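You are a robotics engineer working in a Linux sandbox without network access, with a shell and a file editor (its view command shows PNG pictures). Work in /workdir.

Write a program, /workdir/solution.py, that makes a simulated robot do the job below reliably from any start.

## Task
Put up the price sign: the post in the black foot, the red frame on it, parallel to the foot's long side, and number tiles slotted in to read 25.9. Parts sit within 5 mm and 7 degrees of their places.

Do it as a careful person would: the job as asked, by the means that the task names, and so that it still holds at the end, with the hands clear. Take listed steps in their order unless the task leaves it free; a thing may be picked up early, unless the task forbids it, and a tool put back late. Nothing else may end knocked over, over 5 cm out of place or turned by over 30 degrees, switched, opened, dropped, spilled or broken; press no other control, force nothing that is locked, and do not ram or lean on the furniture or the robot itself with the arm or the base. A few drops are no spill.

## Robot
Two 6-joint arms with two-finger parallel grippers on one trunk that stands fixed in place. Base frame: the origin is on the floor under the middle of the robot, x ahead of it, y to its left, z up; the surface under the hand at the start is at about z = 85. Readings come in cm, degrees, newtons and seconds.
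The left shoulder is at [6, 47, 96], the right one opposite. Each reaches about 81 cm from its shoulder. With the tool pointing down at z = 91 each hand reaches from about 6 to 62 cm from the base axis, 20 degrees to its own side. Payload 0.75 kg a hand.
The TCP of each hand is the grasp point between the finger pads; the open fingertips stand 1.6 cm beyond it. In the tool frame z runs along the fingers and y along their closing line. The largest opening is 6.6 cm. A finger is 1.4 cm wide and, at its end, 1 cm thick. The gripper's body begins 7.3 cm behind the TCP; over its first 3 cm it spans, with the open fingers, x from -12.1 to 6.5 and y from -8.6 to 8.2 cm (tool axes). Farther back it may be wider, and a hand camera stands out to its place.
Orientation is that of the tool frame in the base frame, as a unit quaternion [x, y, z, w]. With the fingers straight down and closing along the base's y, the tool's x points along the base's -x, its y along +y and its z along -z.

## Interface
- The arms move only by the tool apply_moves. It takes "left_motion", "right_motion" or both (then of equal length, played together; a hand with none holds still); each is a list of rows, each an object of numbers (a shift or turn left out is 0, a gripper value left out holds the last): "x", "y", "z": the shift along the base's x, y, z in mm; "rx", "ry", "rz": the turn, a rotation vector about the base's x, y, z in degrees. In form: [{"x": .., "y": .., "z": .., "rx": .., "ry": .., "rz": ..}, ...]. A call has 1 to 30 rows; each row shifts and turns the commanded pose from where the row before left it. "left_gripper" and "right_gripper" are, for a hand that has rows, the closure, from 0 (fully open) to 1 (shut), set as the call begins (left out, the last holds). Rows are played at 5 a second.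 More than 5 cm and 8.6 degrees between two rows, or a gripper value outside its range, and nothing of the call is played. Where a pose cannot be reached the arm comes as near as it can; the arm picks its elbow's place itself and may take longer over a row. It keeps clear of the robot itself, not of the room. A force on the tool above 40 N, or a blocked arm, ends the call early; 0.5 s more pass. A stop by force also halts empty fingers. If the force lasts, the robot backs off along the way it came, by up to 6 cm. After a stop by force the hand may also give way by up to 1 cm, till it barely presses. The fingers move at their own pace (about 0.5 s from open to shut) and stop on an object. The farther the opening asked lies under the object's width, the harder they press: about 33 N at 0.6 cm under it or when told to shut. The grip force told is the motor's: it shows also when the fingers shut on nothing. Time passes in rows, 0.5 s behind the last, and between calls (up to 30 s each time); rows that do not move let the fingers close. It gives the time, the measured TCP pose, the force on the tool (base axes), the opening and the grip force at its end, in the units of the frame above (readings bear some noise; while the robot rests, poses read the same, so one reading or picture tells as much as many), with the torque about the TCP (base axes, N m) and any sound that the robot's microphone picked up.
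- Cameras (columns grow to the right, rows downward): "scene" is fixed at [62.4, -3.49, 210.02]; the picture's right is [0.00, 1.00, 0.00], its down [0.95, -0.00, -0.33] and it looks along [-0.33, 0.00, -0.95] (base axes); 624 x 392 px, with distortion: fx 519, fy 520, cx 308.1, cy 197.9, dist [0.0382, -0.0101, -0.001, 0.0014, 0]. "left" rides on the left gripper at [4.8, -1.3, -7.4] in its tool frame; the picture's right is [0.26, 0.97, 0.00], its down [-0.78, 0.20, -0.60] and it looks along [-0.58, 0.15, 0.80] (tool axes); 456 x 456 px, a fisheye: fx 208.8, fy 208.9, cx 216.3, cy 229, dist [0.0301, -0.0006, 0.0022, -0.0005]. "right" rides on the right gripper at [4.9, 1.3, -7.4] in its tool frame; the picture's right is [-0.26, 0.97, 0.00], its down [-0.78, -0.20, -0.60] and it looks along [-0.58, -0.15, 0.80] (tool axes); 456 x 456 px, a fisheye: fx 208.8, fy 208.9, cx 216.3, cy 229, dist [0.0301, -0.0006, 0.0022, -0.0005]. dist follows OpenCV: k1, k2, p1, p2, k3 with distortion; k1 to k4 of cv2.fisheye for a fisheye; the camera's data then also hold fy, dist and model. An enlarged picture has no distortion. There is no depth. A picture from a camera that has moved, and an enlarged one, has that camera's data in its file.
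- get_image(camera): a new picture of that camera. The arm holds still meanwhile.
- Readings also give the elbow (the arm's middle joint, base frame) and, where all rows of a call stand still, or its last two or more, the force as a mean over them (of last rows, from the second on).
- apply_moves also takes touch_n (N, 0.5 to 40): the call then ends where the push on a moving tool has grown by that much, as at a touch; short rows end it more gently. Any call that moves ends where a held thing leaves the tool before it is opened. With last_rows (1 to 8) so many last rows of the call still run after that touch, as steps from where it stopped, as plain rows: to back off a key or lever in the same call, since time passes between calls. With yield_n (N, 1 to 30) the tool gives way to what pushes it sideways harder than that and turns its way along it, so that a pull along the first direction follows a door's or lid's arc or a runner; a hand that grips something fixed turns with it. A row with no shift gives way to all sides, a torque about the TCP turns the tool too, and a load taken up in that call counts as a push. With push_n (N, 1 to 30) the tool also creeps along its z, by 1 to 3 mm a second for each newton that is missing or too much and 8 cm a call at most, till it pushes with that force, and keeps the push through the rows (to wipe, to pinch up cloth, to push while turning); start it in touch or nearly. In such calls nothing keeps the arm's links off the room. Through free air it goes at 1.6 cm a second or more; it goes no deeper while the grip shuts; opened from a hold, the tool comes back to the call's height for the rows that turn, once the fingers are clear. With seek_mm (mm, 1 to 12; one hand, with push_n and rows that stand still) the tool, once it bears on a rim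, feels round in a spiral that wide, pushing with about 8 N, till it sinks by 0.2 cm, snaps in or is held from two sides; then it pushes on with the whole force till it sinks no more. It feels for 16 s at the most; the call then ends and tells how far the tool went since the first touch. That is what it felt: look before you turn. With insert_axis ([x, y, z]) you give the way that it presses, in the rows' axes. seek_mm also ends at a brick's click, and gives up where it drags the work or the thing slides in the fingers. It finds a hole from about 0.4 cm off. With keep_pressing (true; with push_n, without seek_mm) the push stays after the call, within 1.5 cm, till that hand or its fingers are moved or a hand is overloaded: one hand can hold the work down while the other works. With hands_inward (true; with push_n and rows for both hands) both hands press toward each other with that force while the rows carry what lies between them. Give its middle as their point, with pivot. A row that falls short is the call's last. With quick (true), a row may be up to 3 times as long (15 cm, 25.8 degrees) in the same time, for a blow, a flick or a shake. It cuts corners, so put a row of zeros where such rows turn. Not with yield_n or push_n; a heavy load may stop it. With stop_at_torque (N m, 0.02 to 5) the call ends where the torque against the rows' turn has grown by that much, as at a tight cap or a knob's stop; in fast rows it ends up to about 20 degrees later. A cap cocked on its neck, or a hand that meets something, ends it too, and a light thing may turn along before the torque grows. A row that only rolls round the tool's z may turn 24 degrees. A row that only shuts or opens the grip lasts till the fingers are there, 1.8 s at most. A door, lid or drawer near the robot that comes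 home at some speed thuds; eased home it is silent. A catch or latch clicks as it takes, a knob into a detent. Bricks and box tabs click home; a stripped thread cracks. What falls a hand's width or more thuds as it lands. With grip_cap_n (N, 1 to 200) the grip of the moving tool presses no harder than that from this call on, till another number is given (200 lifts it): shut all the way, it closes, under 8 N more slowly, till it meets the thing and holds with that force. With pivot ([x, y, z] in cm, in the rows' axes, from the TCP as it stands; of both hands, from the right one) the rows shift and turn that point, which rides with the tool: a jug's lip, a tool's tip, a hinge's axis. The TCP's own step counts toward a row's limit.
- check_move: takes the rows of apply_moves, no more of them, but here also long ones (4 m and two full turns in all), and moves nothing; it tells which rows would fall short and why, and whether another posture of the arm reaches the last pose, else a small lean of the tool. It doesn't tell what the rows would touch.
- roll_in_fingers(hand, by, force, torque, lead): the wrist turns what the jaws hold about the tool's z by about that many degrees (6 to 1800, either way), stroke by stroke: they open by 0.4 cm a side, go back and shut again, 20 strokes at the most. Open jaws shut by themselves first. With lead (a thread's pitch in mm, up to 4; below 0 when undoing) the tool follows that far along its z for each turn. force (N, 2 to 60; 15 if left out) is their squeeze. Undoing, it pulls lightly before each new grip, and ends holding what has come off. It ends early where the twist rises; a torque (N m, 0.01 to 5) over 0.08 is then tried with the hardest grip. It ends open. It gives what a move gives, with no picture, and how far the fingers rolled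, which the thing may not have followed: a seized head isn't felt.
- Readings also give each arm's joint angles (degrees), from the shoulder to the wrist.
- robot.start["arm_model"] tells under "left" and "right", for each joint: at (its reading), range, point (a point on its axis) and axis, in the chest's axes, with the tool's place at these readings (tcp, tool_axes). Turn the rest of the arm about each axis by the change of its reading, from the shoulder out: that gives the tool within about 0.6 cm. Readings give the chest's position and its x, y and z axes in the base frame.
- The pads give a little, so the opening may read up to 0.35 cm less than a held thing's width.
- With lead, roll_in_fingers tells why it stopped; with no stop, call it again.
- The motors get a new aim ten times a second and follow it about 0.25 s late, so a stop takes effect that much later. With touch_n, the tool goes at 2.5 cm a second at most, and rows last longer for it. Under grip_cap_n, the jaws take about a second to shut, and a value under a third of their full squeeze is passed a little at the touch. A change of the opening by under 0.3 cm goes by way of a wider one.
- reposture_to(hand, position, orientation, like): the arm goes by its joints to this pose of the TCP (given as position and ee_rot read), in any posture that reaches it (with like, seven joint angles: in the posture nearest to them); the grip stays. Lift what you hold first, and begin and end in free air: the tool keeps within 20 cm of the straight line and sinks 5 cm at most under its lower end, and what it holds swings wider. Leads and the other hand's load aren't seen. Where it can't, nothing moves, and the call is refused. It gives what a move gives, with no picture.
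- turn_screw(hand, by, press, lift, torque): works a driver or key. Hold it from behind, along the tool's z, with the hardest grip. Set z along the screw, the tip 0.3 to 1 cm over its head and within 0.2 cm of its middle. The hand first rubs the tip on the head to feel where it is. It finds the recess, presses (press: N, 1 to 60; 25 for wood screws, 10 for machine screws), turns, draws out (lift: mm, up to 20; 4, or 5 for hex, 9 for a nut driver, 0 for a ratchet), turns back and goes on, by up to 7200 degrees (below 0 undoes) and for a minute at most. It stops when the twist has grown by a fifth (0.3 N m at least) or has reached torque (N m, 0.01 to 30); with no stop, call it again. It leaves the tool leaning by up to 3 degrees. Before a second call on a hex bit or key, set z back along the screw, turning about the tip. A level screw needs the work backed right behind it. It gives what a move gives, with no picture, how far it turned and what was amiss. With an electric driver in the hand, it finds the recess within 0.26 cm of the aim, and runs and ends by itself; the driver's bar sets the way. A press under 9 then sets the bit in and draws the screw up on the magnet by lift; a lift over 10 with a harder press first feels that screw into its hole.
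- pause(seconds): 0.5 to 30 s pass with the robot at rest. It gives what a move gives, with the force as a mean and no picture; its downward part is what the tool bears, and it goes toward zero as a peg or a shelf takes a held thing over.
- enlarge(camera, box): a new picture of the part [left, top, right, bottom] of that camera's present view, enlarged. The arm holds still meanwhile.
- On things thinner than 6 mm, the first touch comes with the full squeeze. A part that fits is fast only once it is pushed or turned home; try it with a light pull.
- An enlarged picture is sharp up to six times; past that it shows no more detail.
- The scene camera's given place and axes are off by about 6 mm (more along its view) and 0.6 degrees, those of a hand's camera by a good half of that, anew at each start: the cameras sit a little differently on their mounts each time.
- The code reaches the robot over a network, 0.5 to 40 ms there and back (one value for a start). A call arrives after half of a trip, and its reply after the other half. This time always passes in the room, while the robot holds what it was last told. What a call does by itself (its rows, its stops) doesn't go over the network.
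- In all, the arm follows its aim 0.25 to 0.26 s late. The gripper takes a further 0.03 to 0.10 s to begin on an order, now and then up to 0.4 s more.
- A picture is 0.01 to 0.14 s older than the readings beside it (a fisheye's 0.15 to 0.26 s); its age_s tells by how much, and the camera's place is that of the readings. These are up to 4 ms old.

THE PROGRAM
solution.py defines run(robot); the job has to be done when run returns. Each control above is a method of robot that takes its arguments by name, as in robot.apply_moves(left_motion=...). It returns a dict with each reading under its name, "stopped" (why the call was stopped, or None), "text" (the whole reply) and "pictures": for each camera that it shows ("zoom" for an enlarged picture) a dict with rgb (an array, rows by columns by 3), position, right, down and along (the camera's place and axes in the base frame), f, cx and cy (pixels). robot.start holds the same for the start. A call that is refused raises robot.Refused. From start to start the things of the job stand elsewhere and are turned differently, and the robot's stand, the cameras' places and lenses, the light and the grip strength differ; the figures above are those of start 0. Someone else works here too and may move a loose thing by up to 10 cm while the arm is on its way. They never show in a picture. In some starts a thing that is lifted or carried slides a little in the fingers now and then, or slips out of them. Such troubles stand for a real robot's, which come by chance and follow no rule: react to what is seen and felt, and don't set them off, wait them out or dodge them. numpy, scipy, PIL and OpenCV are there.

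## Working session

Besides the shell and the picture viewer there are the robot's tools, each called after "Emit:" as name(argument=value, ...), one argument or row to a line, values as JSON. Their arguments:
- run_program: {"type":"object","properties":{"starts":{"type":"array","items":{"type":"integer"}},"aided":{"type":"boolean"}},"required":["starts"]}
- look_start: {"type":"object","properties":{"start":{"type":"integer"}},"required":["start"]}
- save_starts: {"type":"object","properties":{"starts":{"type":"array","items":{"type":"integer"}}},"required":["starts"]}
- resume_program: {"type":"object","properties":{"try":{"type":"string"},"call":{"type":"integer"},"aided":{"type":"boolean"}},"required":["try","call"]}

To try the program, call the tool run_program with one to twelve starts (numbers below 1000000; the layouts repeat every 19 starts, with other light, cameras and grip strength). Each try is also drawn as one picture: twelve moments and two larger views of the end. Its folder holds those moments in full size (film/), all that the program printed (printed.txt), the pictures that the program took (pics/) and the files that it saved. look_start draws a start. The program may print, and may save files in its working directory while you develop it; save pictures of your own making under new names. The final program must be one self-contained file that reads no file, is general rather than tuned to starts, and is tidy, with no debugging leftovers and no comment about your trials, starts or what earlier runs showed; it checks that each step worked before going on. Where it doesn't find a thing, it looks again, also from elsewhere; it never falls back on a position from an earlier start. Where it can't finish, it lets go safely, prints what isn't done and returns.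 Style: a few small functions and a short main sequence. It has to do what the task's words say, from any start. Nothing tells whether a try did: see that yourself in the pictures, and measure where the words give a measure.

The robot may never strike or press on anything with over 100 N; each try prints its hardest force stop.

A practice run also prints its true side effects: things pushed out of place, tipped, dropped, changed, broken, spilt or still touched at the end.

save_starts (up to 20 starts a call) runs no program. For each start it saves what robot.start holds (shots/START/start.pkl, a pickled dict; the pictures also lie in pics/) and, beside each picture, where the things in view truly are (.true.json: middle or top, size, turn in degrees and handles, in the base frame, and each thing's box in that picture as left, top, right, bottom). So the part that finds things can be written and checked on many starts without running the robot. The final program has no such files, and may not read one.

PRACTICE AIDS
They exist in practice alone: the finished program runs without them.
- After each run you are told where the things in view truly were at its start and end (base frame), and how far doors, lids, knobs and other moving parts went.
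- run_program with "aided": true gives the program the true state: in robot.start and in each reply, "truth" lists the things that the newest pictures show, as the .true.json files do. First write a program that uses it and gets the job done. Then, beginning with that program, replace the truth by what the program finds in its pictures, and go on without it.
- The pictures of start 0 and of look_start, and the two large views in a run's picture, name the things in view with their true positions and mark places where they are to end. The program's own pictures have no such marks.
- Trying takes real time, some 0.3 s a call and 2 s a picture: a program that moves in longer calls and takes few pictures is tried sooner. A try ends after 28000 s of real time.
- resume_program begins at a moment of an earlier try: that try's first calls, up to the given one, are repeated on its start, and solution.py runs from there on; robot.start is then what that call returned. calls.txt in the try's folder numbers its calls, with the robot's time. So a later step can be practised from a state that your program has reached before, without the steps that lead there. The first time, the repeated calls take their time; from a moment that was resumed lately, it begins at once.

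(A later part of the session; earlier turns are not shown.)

View /workdir/tmp/scenes0.png

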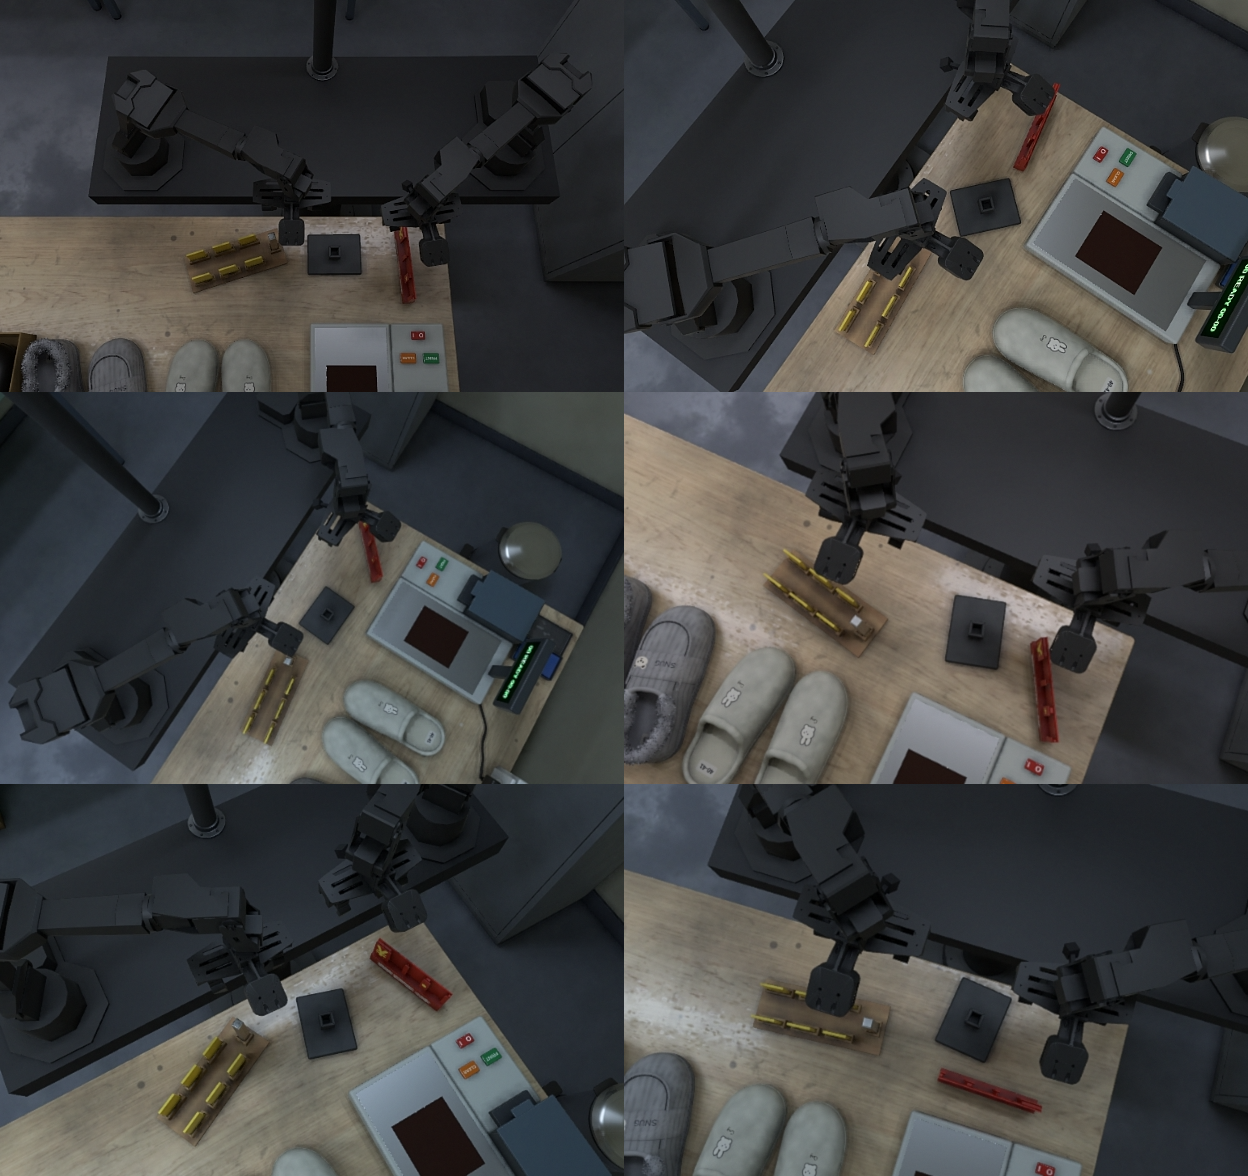

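View /workdir/tmp/scenes6.png

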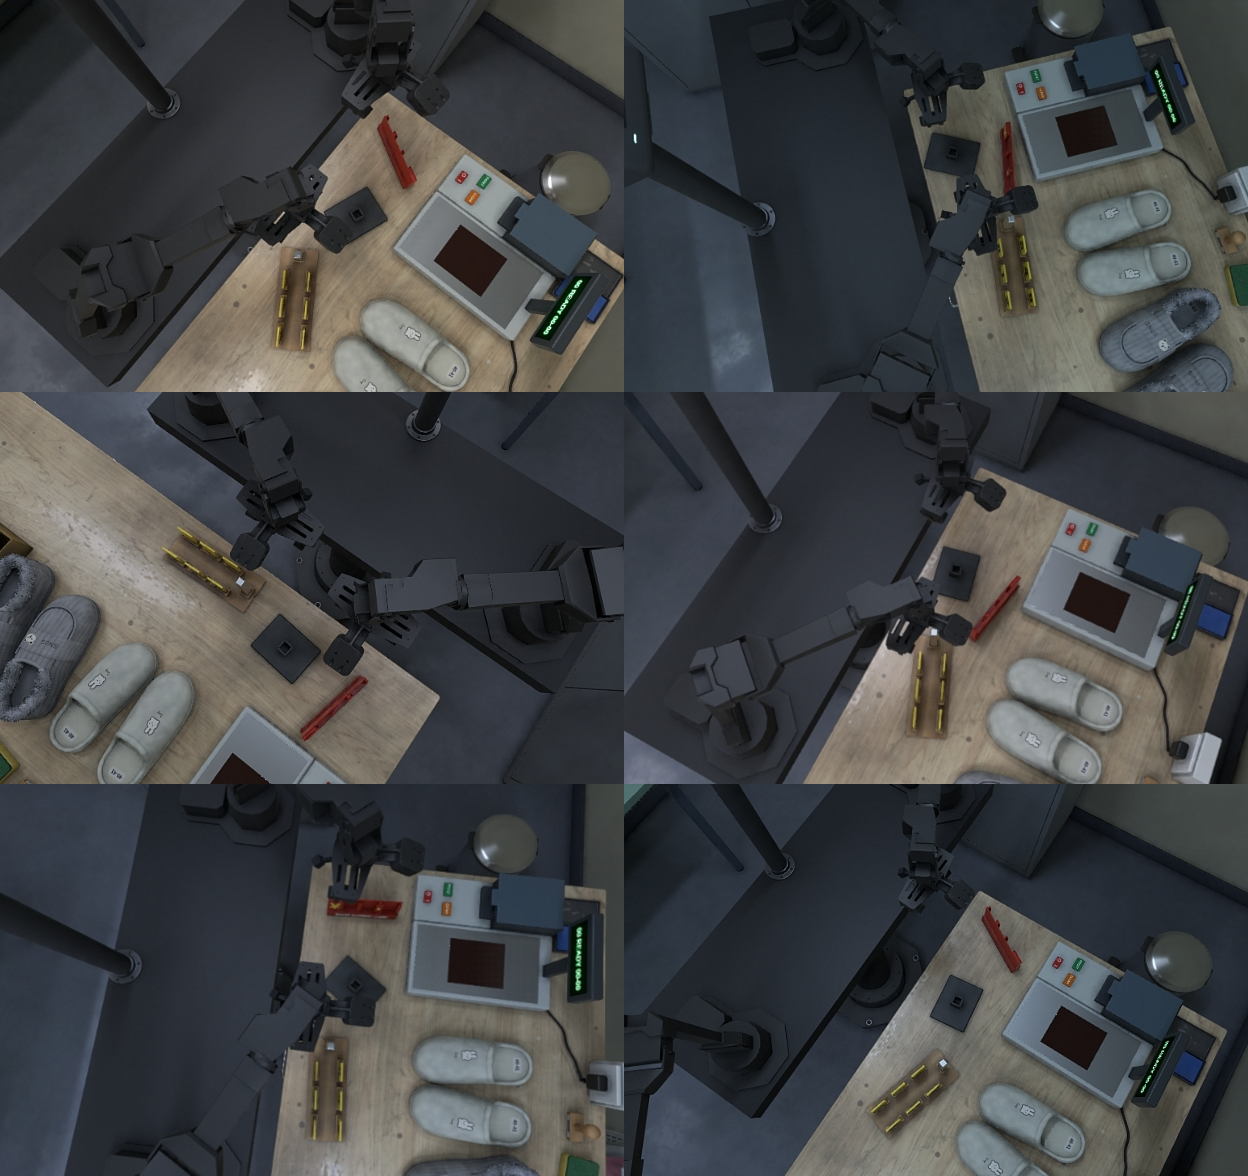

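View /workdir/tmp/scenes12.png

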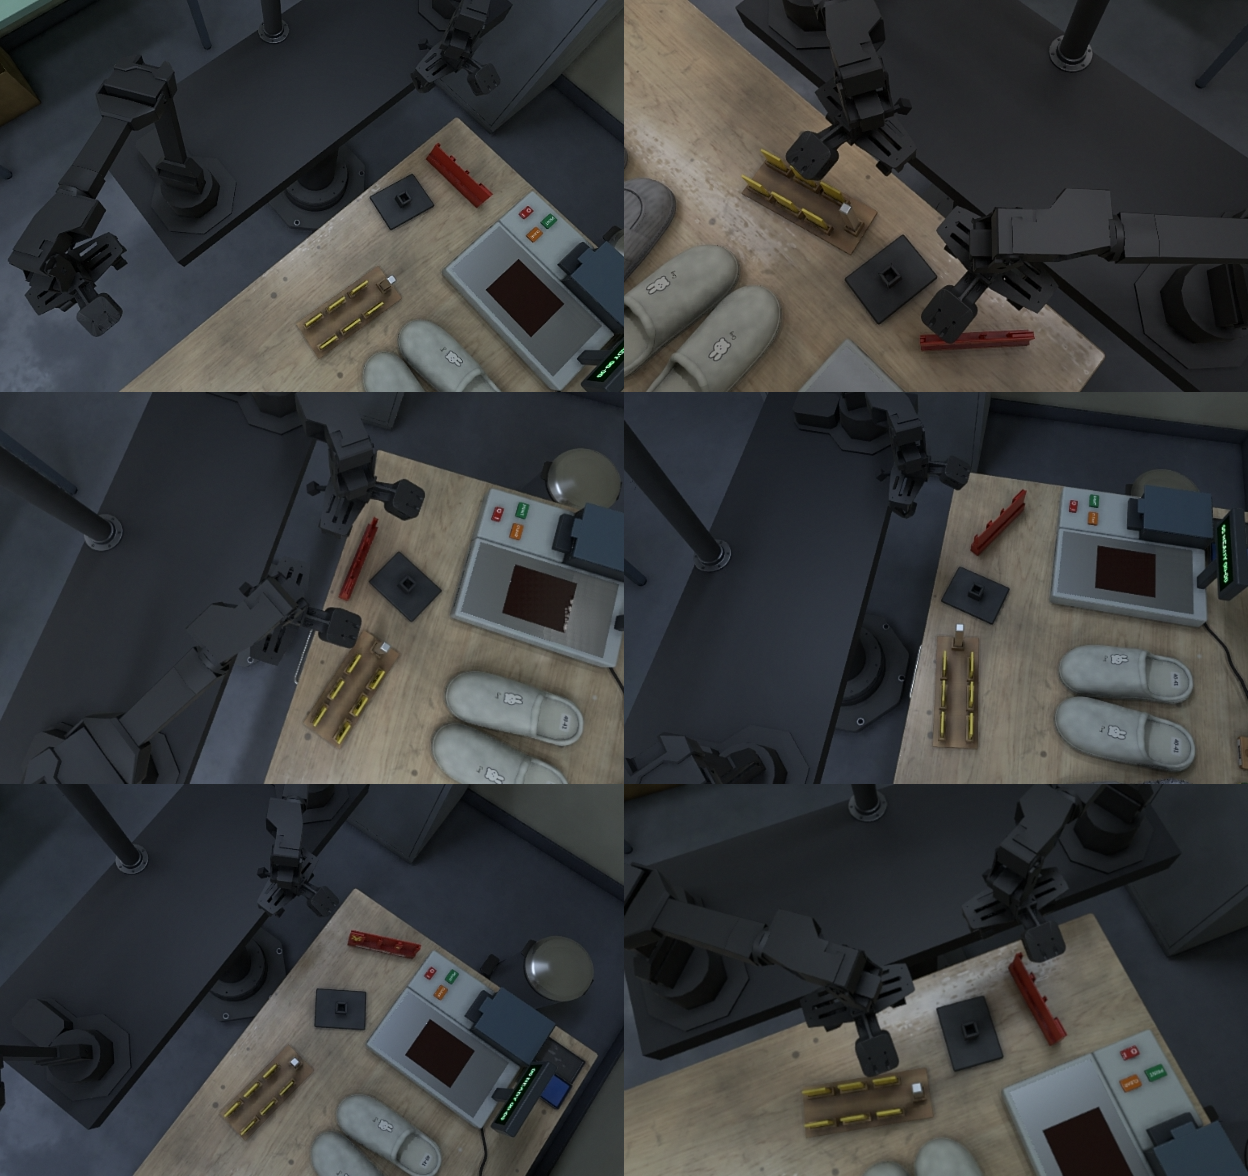

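```bash
cd /workdir; cat > lib0.py <<'EOF'
import numpy as np, cv2, json, pickle
from scipy.spatial.transform import Rotation as Rot

def rot_down(yaw, tilt=0.0):
    """fingers down; yaw 0: closing along y, camera toward the robot; tilt about closing axis"""
    return Rot.from_euler('z', yaw, degrees=True) * Rot.from_quat([0,1,0,0]) * Rot.from_euler('y', tilt, degrees=True)

class Arm:
    def __init__(s, robot, side):
        s.r=robot; s.side=side; s.last=robot.start
        s.cp=np.array(robot.start[side+'_position'],float); s.cr=Rot.from_quat(robot.start[side+'_ee_rot'])
    @property
    def p(s): return np.array(s.last[s.side+'_position'],float)
    @property
    def R(s): return Rot.from_quat(s.last[s.side+'_ee_rot'])
    def call(s, rows, grip=None, **kw):
        a={s.side+'_motion':rows}
        if grip is not None: a[s.side+'_gripper']=grip
        s.last=s.r.apply_moves(**a, **kw)
        return s.last
    def goto(s,p,R=None,step=3.0,grip=None,**kw):
        R=s.cr if R is None else R
        d=np.array(p,float)-s.cp; w=(R*s.cr.inv()).as_rotvec(degrees=True)
        n=max(1,int(np.ceil(max(np.linalg.norm(d)/step,np.linalg.norm(w)/8))))
        row=dict(x=d[0]*10/n,y=d[1]*10/n,z=d[2]*10/n,rx=w[0]/n,ry=w[1]/n,rz=w[2]/n)
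        row={k:float(v) for k,v in row.items()}
        while n>0:
            k=min(n,30); s.call([row]*k,grip,**kw); n-=k
        s.cp=np.array(p,float); s.cr=R
        print(s.side,'goto',np.round(p,2),'got',s.p,'rot err',np.round((s.R*R.inv()).as_rotvec(degrees=True),2),s.last['stopped'],s.last[s.side+'_force'])
        return s.last
def find(truth,name):
    for t in truth:
        if t['name']==name: return t
EOF
cat > explore1.py <<'EOF'
def run(robot):
    print(robot.start['truth'] if 'truth' in robot.start else None)
    L=Arm(robot,'left'); R=Arm(robot,'right')
    L.goto([25,45,115],rot_down(0))
    print(L.last['text'])
    print(L.last.keys(), list(L.last.get('pictures',{}).keys()))
    R.goto([25,-50,115],rot_down(0))
    r=robot.get_image(camera='scene')
    print(r['text'])
    print(r['truth'])
    for b in ([180,210,300,300],[290,215,380,295],[370,215,450,310]):
        r=robot.enlarge(camera='scene',box=b)
        print({k:(v if k!='rgb' else v.shape) for k,v in r['pictures']['zoom'].items()})
    # frame from both sides
    R.goto([36,0,108],rot_down(0))
    robot.get_image(camera='right')
    R.goto([36,10,100],rot_down(90))
    robot.get_image(camera='right')
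    r=robot.enlarge(camera='right',box=[100,50,356,306])
    print({k:(v if k!='rgb' else v.shape) for k,v in r['pictures']['zoom'].items()})
    R.goto([33,2.4,108],rot_down(0))
    R.goto([33,2.4,96],rot_down(0))
    robot.get_image(camera='right')
    r=robot.enlarge(camera='right',box=[100,50,356,306])
    R.goto([33,2.4,108],rot_down(0))
    R.goto([30,-22,108],rot_down(18))
    robot.get_image(camera='right')
    R.goto([26,-24,100],rot_down(18))
    robot.get_image(camera='right')
    r=robot.enlarge(camera='right',box=[100,50,356,306])
    R.goto([25,-50,115],rot_down(0))
    L.goto([36,29,100],rot_down(-90))
    robot.get_image(camera='left')
    r=robot.enlarge(camera='left',box=[100,50,356,306])
    L.goto([36,19,100],rot_down(-90))
    robot.get_image(camera='left')
    r=robot.enlarge(camera='left',box=[100,50,356,306])
    L.goto([36,24,100],rot_down(-90))
    robot.get_image(camera='left')
    r=robot.enlarge(camera='left',box=[100,50,356,306])
EOF
cat lib0.py explore1.py > solution.py
```

```text
(no output)
```

Emit:
run_program(
  starts=[0],
  aided=true,
)

```text
start 0: the program ran to its end; ended at 29 s after 31 calls; force stops 0; side effects: none; picture: runs/002_start0/film.png
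truly, at the start (base frame, cm): sign foot middle [33.4, 2.4, 86.9], turned 90.0 degrees; sign post middle [31.7, -12.1, 91.1], turned -72.0 degrees; price frame middle [36.3, 19.0, 88.8], turned 3.0 degrees; number two tile middle [34.5, -30.1, 88.9], turned -72.0 degrees; number five tile middle [36.0, -16.6, 88.9], turned -72.0 degrees; number nine tile middle [39.8, -28.4, 88.9], turned -72.0 degrees; number eight tile middle [30.7, -18.3, 88.9], turned -72.0 degrees; number one tile middle [32.6, -24.2, 88.9], turned -72.0 degrees; number four tile middle [37.9, -22.5, 88.9], turned -72.0 degrees; tile holder middle [34.7, -21.5, 86.2], turned -72.0 degrees; power switch middle [52.7, 20.5, 90.0], turned to 10.0 degrees (shut -10.0, open 10.0); clear key middle [57.5, 18.0, 89.9], slid to -0.0 (shut 0.0, open 0.3); print key middle [57.5, 23.0, 89.9], slid to -0.0 (shut 0.0, open 0.3); price station middle [66.5, 11.5, 95.7], turned -90.0 degrees; left bench drawer middle [42.2, -21.2, 69.1], slid to 0.0 (shut 0.0, open 38.0); right-foot cream plush mule middle [67.0, -17.6, 88.8], turned -87.0 degrees
truly, at the end (base frame, cm): sign foot middle [33.4, 2.4, 86.9], turned 90.0 degrees; sign post middle [31.7, -12.1, 91.1], turned -72.0 degrees; price frame middle [36.3, 19.0, 88.8], turned 3.0 degrees; number two tile middle [34.5, -30.1, 88.9], turned -72.0 degrees; number five tile middle [36.0, -16.6, 88.9], turned -72.0 degrees; number nine tile middle [39.8, -28.4, 88.9], turned -72.0 degrees; power switch middle [52.7, 20.5, 90.0], turned to 10.0 degrees (shut -10.0, open 10.0); print key middle [57.5, 23.0, 89.9], slid to -0.0 (shut 0.0, open 0.3); clear key middle [57.5, 18.0, 89.9], slid to -0.0 (shut 0.0, open 0.3); price station middle [66.5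, 11.5, 95.7], turned -90.0 degrees; printer lid middle [74.9, 20.5, 93.9], turned to -0.0 degrees (shut 0.0, open 105.0); number eight tile middle [30.7, -18.3, 88.9], turned -72.0 degrees
truly, parts that move: power switch turns from -10 (shut) to 10 (open) degrees: 10 at the start, 10 to 10 on the way, 10 at the end; clear key slides from 0 (shut) to 3 (open) mm: -0 at the start, -0 to -0 on the way, -0 at the end; print key slides from 0 (shut) to 3 (open) mm: -0 at the start, -0 to -0 on the way, -0 at the end; left bench drawer slides from 0 (shut) to 380 (open) mm: 0 at the start, 0 to 0 on the way, 0 at the end; printer lid turns from 0 (shut) to 105 (open) degrees: -0 at the start, -0 to -0 on the way, -0 at the end
': [34.7, -21.5, 86.2], 'size': [23.6, 9.2, 2.4], 'yaw': -72.0, 'tilt': 0, 'foot_top_z': [85.0, 87.4]}, {'name': 'power switch', 'centre': [52.7, 20.5, 90.0], 'handles': [[52.7, 20.4, 90.4]], 'moves': 'turns', 'axis': [1.0, 0.0, 0.0], 'pivot': [52.7, 20.5, 89.8], 'now': 10.0, 'shut_open': [-10.0, 10.0]}]
{'position': array([ 62.4 ,  -3.49, 210.02]), 'right': array([0.0045, 1.    , 0.    ]), 'down': array([ 0.9451, -0.0043, -0.3267]), 'along': array([-0.3267,  0.0015, -0.9451]), 'f': 2245.4, 'cx': 606.2, 'cy': -52.4, 'age_s': 0.021, 'rgb': (388, 624, 3)}
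{'position': array([ 62.4 ,  -3.49, 210.02]), 'right': array([0.0045, 1.    , 0.    ]), 'down': array([ 0.9451, -0.0043, -0.3267]), 'along': array([-0.3267,  0.0015, -0.9451]), 'f': 2526.4, 'cx': 181.2, 'cy': -83.2, 'age_s': 0.041, 'rgb': (388, 624, 3)}
{'position': array([ 62.4 ,  -3.49, 210.02]), 'right': array([0.0045, 1.    , 0.    ]), 'down': array([ 0.9451, -0.0043, -0.3267]), 'along': array([-0.3267,  0.0015, -0.9451]), 'f': 2130.8, 'cx': -105.1, 'cy': -70.1, 'age_s': 0.027, 'rgb': (388, 624, 3)}
right goto [ 36   0 108] got [ 35.01  -5.   108.66] rot err [0.23 0.   0.34] None [-3.0, -6.3, -1.7]
right goto [ 36  10 100] got [ 35.04  -4.4  107.83] rot err [  0.09   0.27 -83.35] None [-1.3, -3.2, -0.1]
{'position': array([ 29.98,  -3.65, 115.25]), 'right': array([0.1429, 0.9897, 0.0037]), 'down': array([ 0.7963, -0.1172,  0.5934]), 'along': array([ 0.5877, -0.0819, -0.8049]), 'f': 239.0, 'cx': 198.9, 'cy': 338.4, 'age_s': 0.226, 'rgb': (456, 456, 3)}
right goto [ 33.    2.4 108. ] got [ 31.88 -11.19 115.49] rot err [ -1.25  -1.75 -81.55] None [7.6, 11.6, 8.1]
right goto [33.   2.4 96. ] got [ 31.64 -11.56 103.55] rot err [ -1.5   -2.   -81.87] None [7.0, 10.9, 3.2]
right goto [ 33.    2.4 108. ] got [ 31.62 -11.62 116.13] rot err [ -0.75  -1.88 -82.7 ] None [-7.5, -11.5, -9.7]
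right goto [ 30 -22 108] got [ 28.98 -35.87 116.61] rot err [ 7.000e-02 -1.260e+00 -8.283e+01] None [5.6, 4.8, 4.6]
right goto [ 26 -24 100] got [ 24.9  -37.99 108.72] rot err [ 7.000e-02 -1.260e+00 -8.258e+01] None [4.6, 3.2, 3.6]
right goto [ 25 -50 115] got [ 23.87 -64.02 123.32] rot err [  0.25  -0.38 -82.62] None [-2.3, 4.7, -8.5]
left goto [ 36  29 100] got [ 35.7   29.54 100.1 ] rot err [-0.08  2.19  0.65] None [-6.1, 4.4, -2.5]
left goto [ 36  19 100] got [ 35.78  19.57 100.08] rot err [ 0.08  1.86 -0.16] None [-6.2, 6.5, -2.7]
left goto [ 36  24 100] got [36.01 23.87 99.86] rot err [0.16 2.27 0.16] None [7.5, -5.3, 1.0]
```

```bash
cd /workdir/runs/002_start0; ls . pics film; cat calls.txt | cut -c1-400; cut -c1-600 printed.txt | head -60
```

```text
.:
calls.txt
film
film.png
pics
printed.txt
solution.py

film:
00_0s.png
01_6s.png
02_6s.png
03_6s.png
04_11s.png
05_11s.png
06_17s.png
07_17s.png
08_23s.png
09_29s.png
10_29s.png
11_29s.png

pics:
000_left.json
000_left.png
000_right.json
000_right.png
000_scene.json
000_scene.png
004_scene.json
004_scene.png
005_zoom.json
005_zoom.png
006_zoom.json
006_zoom.png
007_zoom.json
007_zoom.png
009_right.json
009_right.png
012_right.json
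012_right.png
013_zoom.json
013_zoom.png
016_right.json
016_right.png
017_zoom.json
017_zoom.png
021_right.json
021_right.png
023_right.json
023_right.png
024_zoom.json
024_zoom.png
028_left.json
028_left.png
029_zoom.json
029_zoom.png
031_left.json
031_left.png
032_zoom.json
032_zoom.png
035_left.json
035_left.png
036_zoom.json
036_zoom.png
1 2.6 s apply_moves
2 6.1 s apply_moves
3 6.1 s get_image
4 6.1 s enlarge
5 6.1 s enlarge
6 6.2 s enlarge
7 10.2 s apply_moves
8 10.2 s get_image
9 11.2 s apply_moves
10 11.2 s get_image
11 11.2 s enlarge
12 14.1 s apply_moves
13 15.4 s apply_moves
14 15.4 s get_image
15 15.4 s enlarge
16 16.9 s apply_moves
17 19.2 s apply_moves
18 19.2 s get_image
19 20.5 s apply_moves
20 20.6 s get_image
21 20.6 s enlarge
22 23.3 s apply_moves
23 26.2 s apply_moves
24 26.2 s get_image
25 26.2 s enlarge
26 27.6 s apply_moves
27 27.6 s get_image
28 27.6 s enlarge
29 28.5 s apply_moves
30 28.5 s get_image
31 28.6 s enlarge
[{'name': 'sign foot', 'centre': [33.4, 2.4, 86.9], 'size': [13.0, 10.0, 3.8], 'yaw': 90.0, 'tilt': 0, 'foot_top_z': [85.0, 88.8]}, {'name': 'sign post', 'centre': [31.7, -12.1, 91.1], 'size': [1.6, 1.6, 11.0], 'yaw': -72.0, 'tilt': 0, 'foot_top_z': [85.6, 96.6]}, {'name': 'price frame', 'centre': [36.3, 19.0, 88.8], 'size': [17.6, 2.4, 7.7], 'yaw': 3.0, 'tilt': 0, 'foot_top_z': [85.0, 92.7]}, {'name': 'number two tile', 'centre': [34.5, -30.1, 88.9], 'size': [4.0, 0.4, 6.6], 'yaw': -72.0, 'tilt': 0, 'foot_top_z': [85.6, 92.2]}, {'name': 'number five tile', 'centre': [36.0, -16.6, 88.9], 'size
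left goto [ 25  45 115] got [ 25.    44.84 115.  ] rot err [-0.69  0.69  0.23] None [-0.3, -0.8, -3.9]
t: 2.6
left_position: [25.0, 44.84, 115.0]
left_ee_rot: [-0.002, 1.0, -0.006, -0.006]
left_force: [-0.3, -0.8, -3.9]
left_moment: [0.08, -0.09, 0.1]
left_gripper_width: 6.6
left_grip_force: 0.1
left_joint angles: [5.7, -28.4, 0.0, 99.4, 0.8, 109.6, 6.1]
left_elbow: [-2.94, 47.68, 124.99]
right_position: [27.81, -7.6, 106.12]
right_ee_rot: [-0.003, 1.0, -0.012, -0.007]
right_force: [-2.8, -6.4, -3.5]
right_moment: [0.04, -0.07, -0.01]
right_gripper_width: 6.6
right_grip_force: 0.1
right_joint angles: [61.0, 20.0, 0.0, 62.5, 0.1, 99.2, 60.6]
right_elbow: [13.72, -33.3, 121.98]
left joints allow a turn about the tool's z of: [180.0, -170.0]
chest position: [-0.0, -0.0, 95.99]
chest axes: [[1.0, 0.0, 0.0], [0.0, 1.0, 0.0], [0.0, 0.0, 1.0]]
dict_keys(['stopped', 'text', 't', 'left_position', 'left_ee_rot', 'left_force', 'left_moment', 'left_gripper_width', 'left_grip_force', 'left_joint angles', 'left_elbow', 'right_position', 'right_ee_rot', 'right_force', 'right_moment', 'right_gripper_width', 'right_grip_force', 'right_joint angles', 'right_elbow', "left joints allow a turn about the tool's z of", 'chest position', 'chest axes', 'truth', 'pictures']) []
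right goto [ 25 -50 115] got [ 25.03 -49.81 115.37] rot err [ 1.15  0.57 -0.11] None [-3.3, 1.2, -5.6]
taken
[{'name': 'sign foot', 'centre': [33.4, 2.4, 86.9], 'size': [13.0, 10.0, 3.8], 'yaw': 90.0, 'tilt': 0, 'foot_top_z': [85.0, 88.8]}, {'name': 'sign post', 'centre': [31.7, -12.1, 91.1], 'size': [1.6, 1.6, 11.0], 'yaw': -72.0, 'tilt': 0, 'foot_top_z': [85.6, 96.6]}, {'name': 'price frame', 'centre': [36.3, 19.0, 88.8], 'size': [17.6, 2.4, 7.7], 'yaw': 3.0, 'tilt': 0, 'foot_top_z': [85.0, 92.7]}, {'name': 'number two tile', 'centre': [34.5, -30.1, 88.9], 'size': [4.0, 0.4, 6.6], 'yaw': -72.0, 'tilt': 0, 'foot_top_z': [85.6, 92.2]}, {'name': 'number five tile', 'centre': [36.0, -16.6, 88.9], 'size
{'position': array([ 62.4 ,  -3.49, 210.02]), 'right': array([0.0045, 1.    , 0.    ]), 'down': array([ 0.9451, -0.0043, -0.3267]), 'along': array([-0.3267,  0.0015, -0.9451]), 'f': 2245.4, 'cx': 606.2, 'cy': -52.4, 'age_s': 0.021, 'rgb': (388, 624, 3)}
{'position': array([ 62.4 ,  -3.49, 210.02]), 'right': array([0.0045, 1.    , 0.    ]), 'down': array([ 0.9451, -0.0043, -0.3267]), 'along': array([-0.3267,  0.0015, -0.9451]), 'f': 2526.4, 'cx': 181.2, 'cy': -83.2, 'age_s': 0.041, 'rgb': (388, 624, 3)}
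{'position': array([ 62.4 ,  -3.49, 210.02]), 'right': array([0.0045, 1.    , 0.    ]), 'down': array([ 0.9451, -0.0043, -0.3267]), 'along': array([-0.3267,  0.0015, -0.9451]), 'f': 2130.8, 'cx': -105.1, 'cy': -70.1, 'age_s': 0.027, 'rgb': (388, 624, 3)}
right goto [ 36   0 108] got [ 35.01  -5.   108.66] rot err [0.23 0.   0.34] None [-3.0, -6.3, -1.7]
right goto [ 36  10 100] got [ 35.04  -4.4  107.83] rot err [  0.09   0.27 -83.35] None [-1.3, -3.2, -0.1]
{'position': array([ 29.98,  -3.65, 115.25]), 'right': array([0.1429, 0.9897, 0.0037]), 'down': array([ 0.7963, -0.1172,  0.5934]), 'along': array([ 0.5877, -0.0819, -0.8049]), 'f': 239.0, 'cx': 198.9, 'cy': 338.4, 'age_s': 0.226, 'rgb': (456, 456, 3)}
right goto [ 33.    2.4 108. ] got [ 31.88 -11.19 115.49] rot err [ -1.25  -1.75 -81.55] None [7.6, 11.6, 8.1]
right goto [33.   2.4 96. ] got [ 31.64 -11.56 103.55] rot err [ -1.5   -2.   -81.87] None [7.0, 10.9, 3.2]
right goto [ 33.    2.4 108. ] got [ 31.62 -11.62 116.13] rot err [ -0.75  -1.88 -82.7 ] None [-7.5, -11.5, -9.7]
right goto [ 30 -22 108] got [ 28.98 -35.87 116.61] rot err [ 7.000e-02 -1.260e+00 -8.283e+01] None [5.6, 4.8, 4.6]
right goto [ 26 -24 100] got [ 24.9  -37.99 108.72] rot err [ 7.000e-02 -1.260e+00 -8.258e+01] None [4.6, 3.2, 3.6]
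right goto [ 25 -50 115] got [ 23.87 -64.02 123.32] rot err [  0.25  -0.38 -82.62] None [-2.3, 4.7, -8.5]
left goto [ 36  29 100] got [ 35.7   29.54 100.1 ] rot err [-0.08  2.19  0.65] None [-6.1, 4.4, -2.5]
left goto [ 36  19 100] got [ 35.78  19.57 100.08] rot err [ 0.08  1.86 -0.16] None [-6.2, 6.5, -2.7]
left goto [ 36  24 100] got [36.01 23.87 99.86] rot err [0.16 2.27 0.16] None [7.5, -5.3, 1.0]
```

View /workdir/runs/002_start0/film.png

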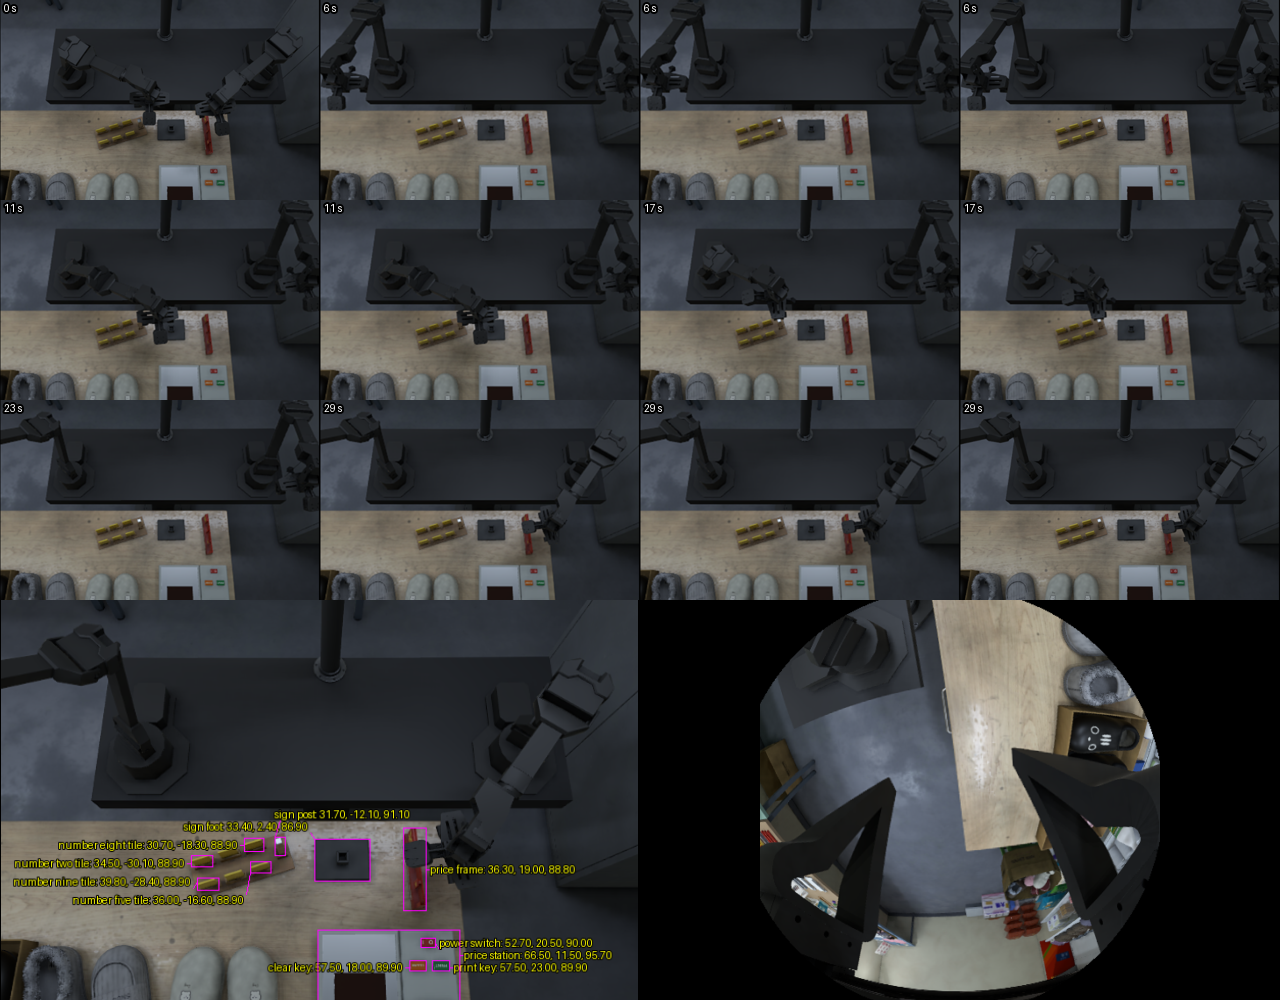

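```bash
cd /workdir; cat > mont.py <<'EOF'
import sys,cv2,numpy as np
def mont(files,out,cols=3,scale=1.0):
    ims=[cv2.imread(f) if isinstance(f,str) else f for f in files]
    if scale!=1: ims=[cv2.resize(i,None,fx=scale,fy=scale,interpolation=cv2.INTER_CUBIC) for i in ims]
    h=max(i.shape[0] for i in ims); w=max(i.shape[1] for i in ims)
    rows=(len(ims)+cols-1)//cols
    M=np.zeros((rows*h,cols*w,3),np.uint8)
    for k,i in enumerate(ims):
        y,x=k//cols*h,k%cols*w
        M[y:y+i.shape[0],x:x+i.shape[1]]=i
        if isinstance(files[k],str): cv2.putText(M,files[k].split('/')[-1][:-4],(x+3,y+14),0,0.45,(0,255,255),1)
    cv2.imwrite(out,M)
if __name__=='__main__':
    mont(sys.argv[4:],sys.argv[1],int(sys.argv[2]),float(sys.argv[3]))
EOF
P=runs/002_start0/pics; python3 mont.py tmp/a.png 2 1 $P/004_scene.png $P/005_zoom.png $P/006_zoom.png $P/007_zoom.png;  python3 mont.py tmp/b.png 3 1 $P/028_left.png $P/031_left.png $P/035_left.png $P/029_zoom.png $P/032_zoom.png $P/036_zoom.png; python3 mont.py tmp/c.png 3 1 $P/009_right.png $P/012_right.png $P/016_right.png $P/017_zoom.png $P/021_right.png $P/023_right.png
```

```text
(no output)
```

View /workdir/tmp/a.png

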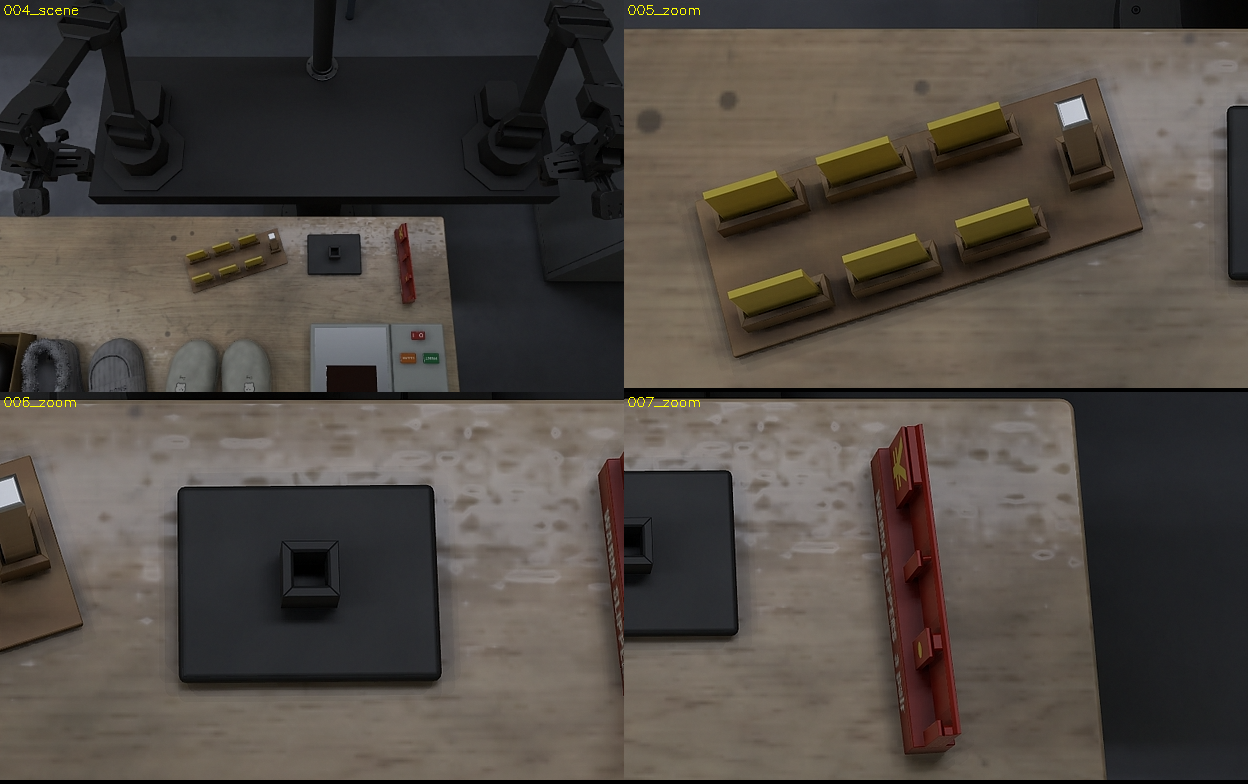

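View /workdir/tmp/b.png

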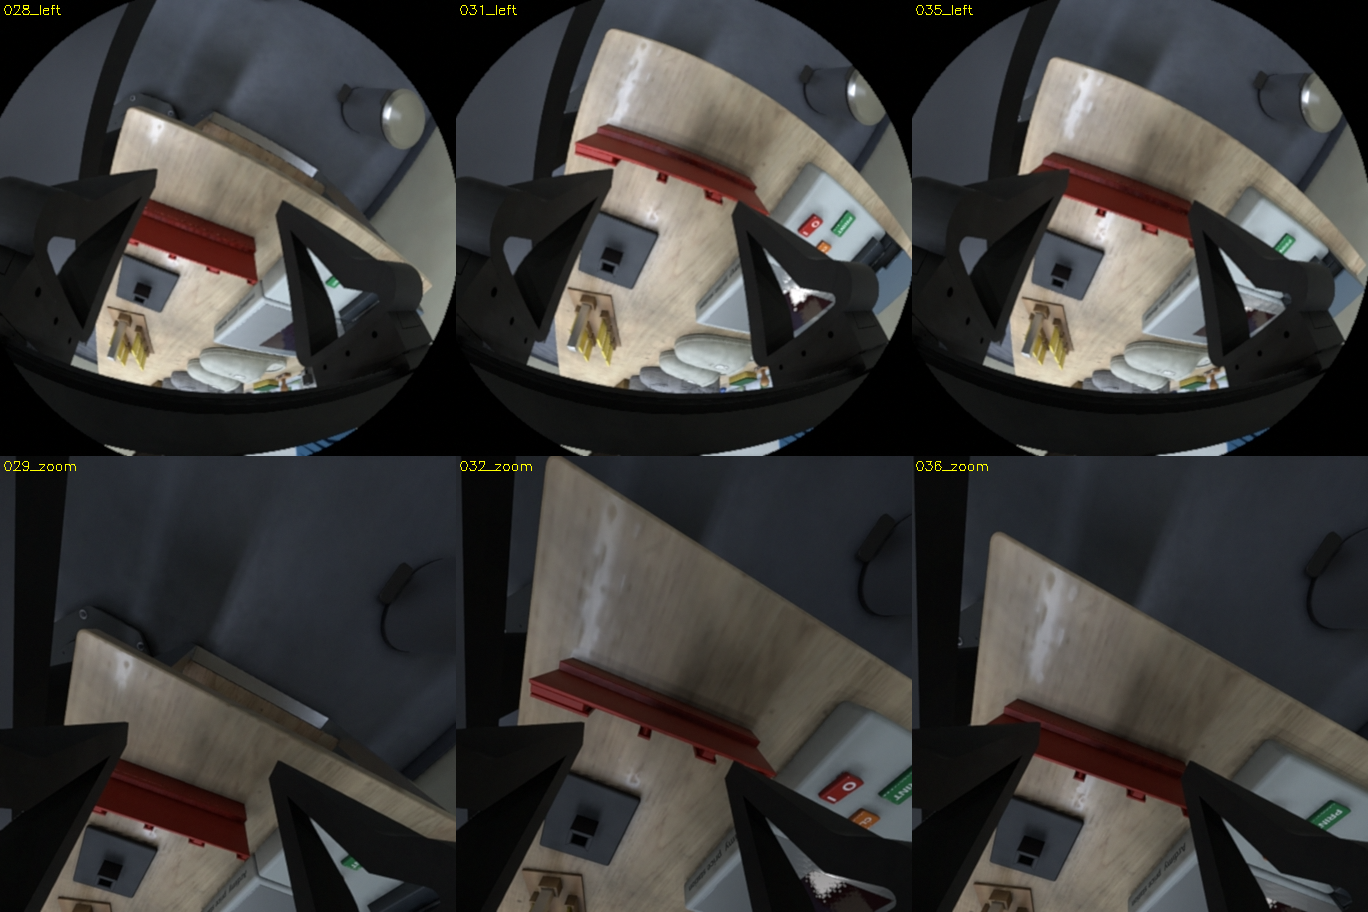

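View /workdir/tmp/c.png

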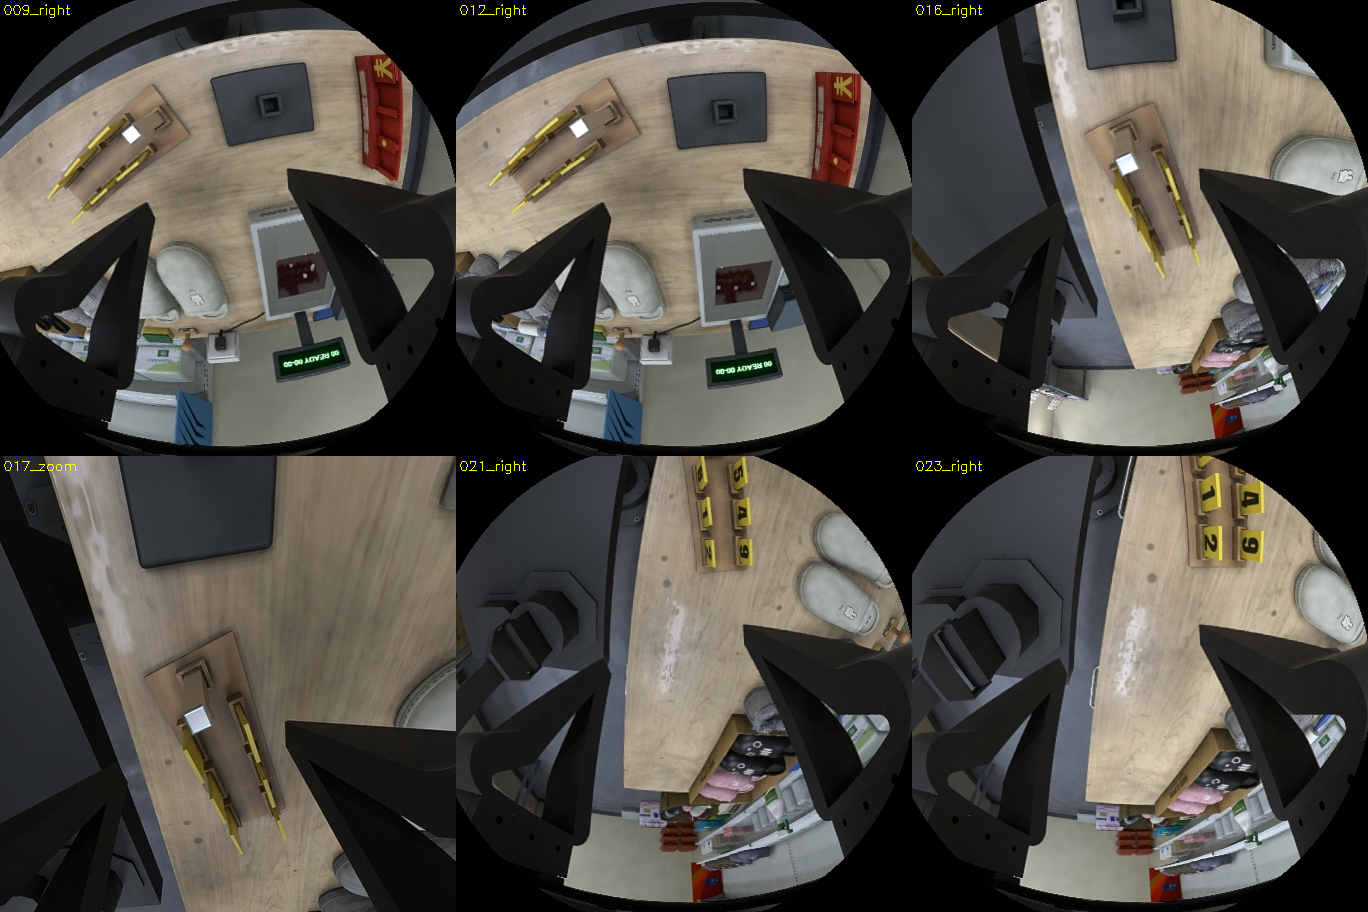

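Emit:
save_starts(
  starts=[19,20,33,35,38,57,1000,1001],
)

```text
shots/19: start.pkl, pics/000_scene.true.json, pics/000_right.true.json, pics/000_left.true.json
shots/20: start.pkl, pics/000_scene.true.json, pics/000_right.true.json, pics/000_left.true.json
shots/33: start.pkl, pics/000_scene.true.json, pics/000_right.true.json, pics/000_left.true.json
shots/35: start.pkl, pics/000_scene.true.json, pics/000_right.true.json, pics/000_left.true.json
shots/38: start.pkl, pics/000_scene.true.json, pics/000_right.true.json, pics/000_left.true.json
shots/57: start.pkl, pics/000_scene.true.json, pics/000_right.true.json, pics/000_left.true.json
shots/1000: start.pkl, pics/000_scene.true.json, pics/000_right.true.json, pics/000_left.true.json
shots/1001: start.pkl, pics/000_scene.true.json, pics/000_right.true.json, pics/000_left.true.json
```

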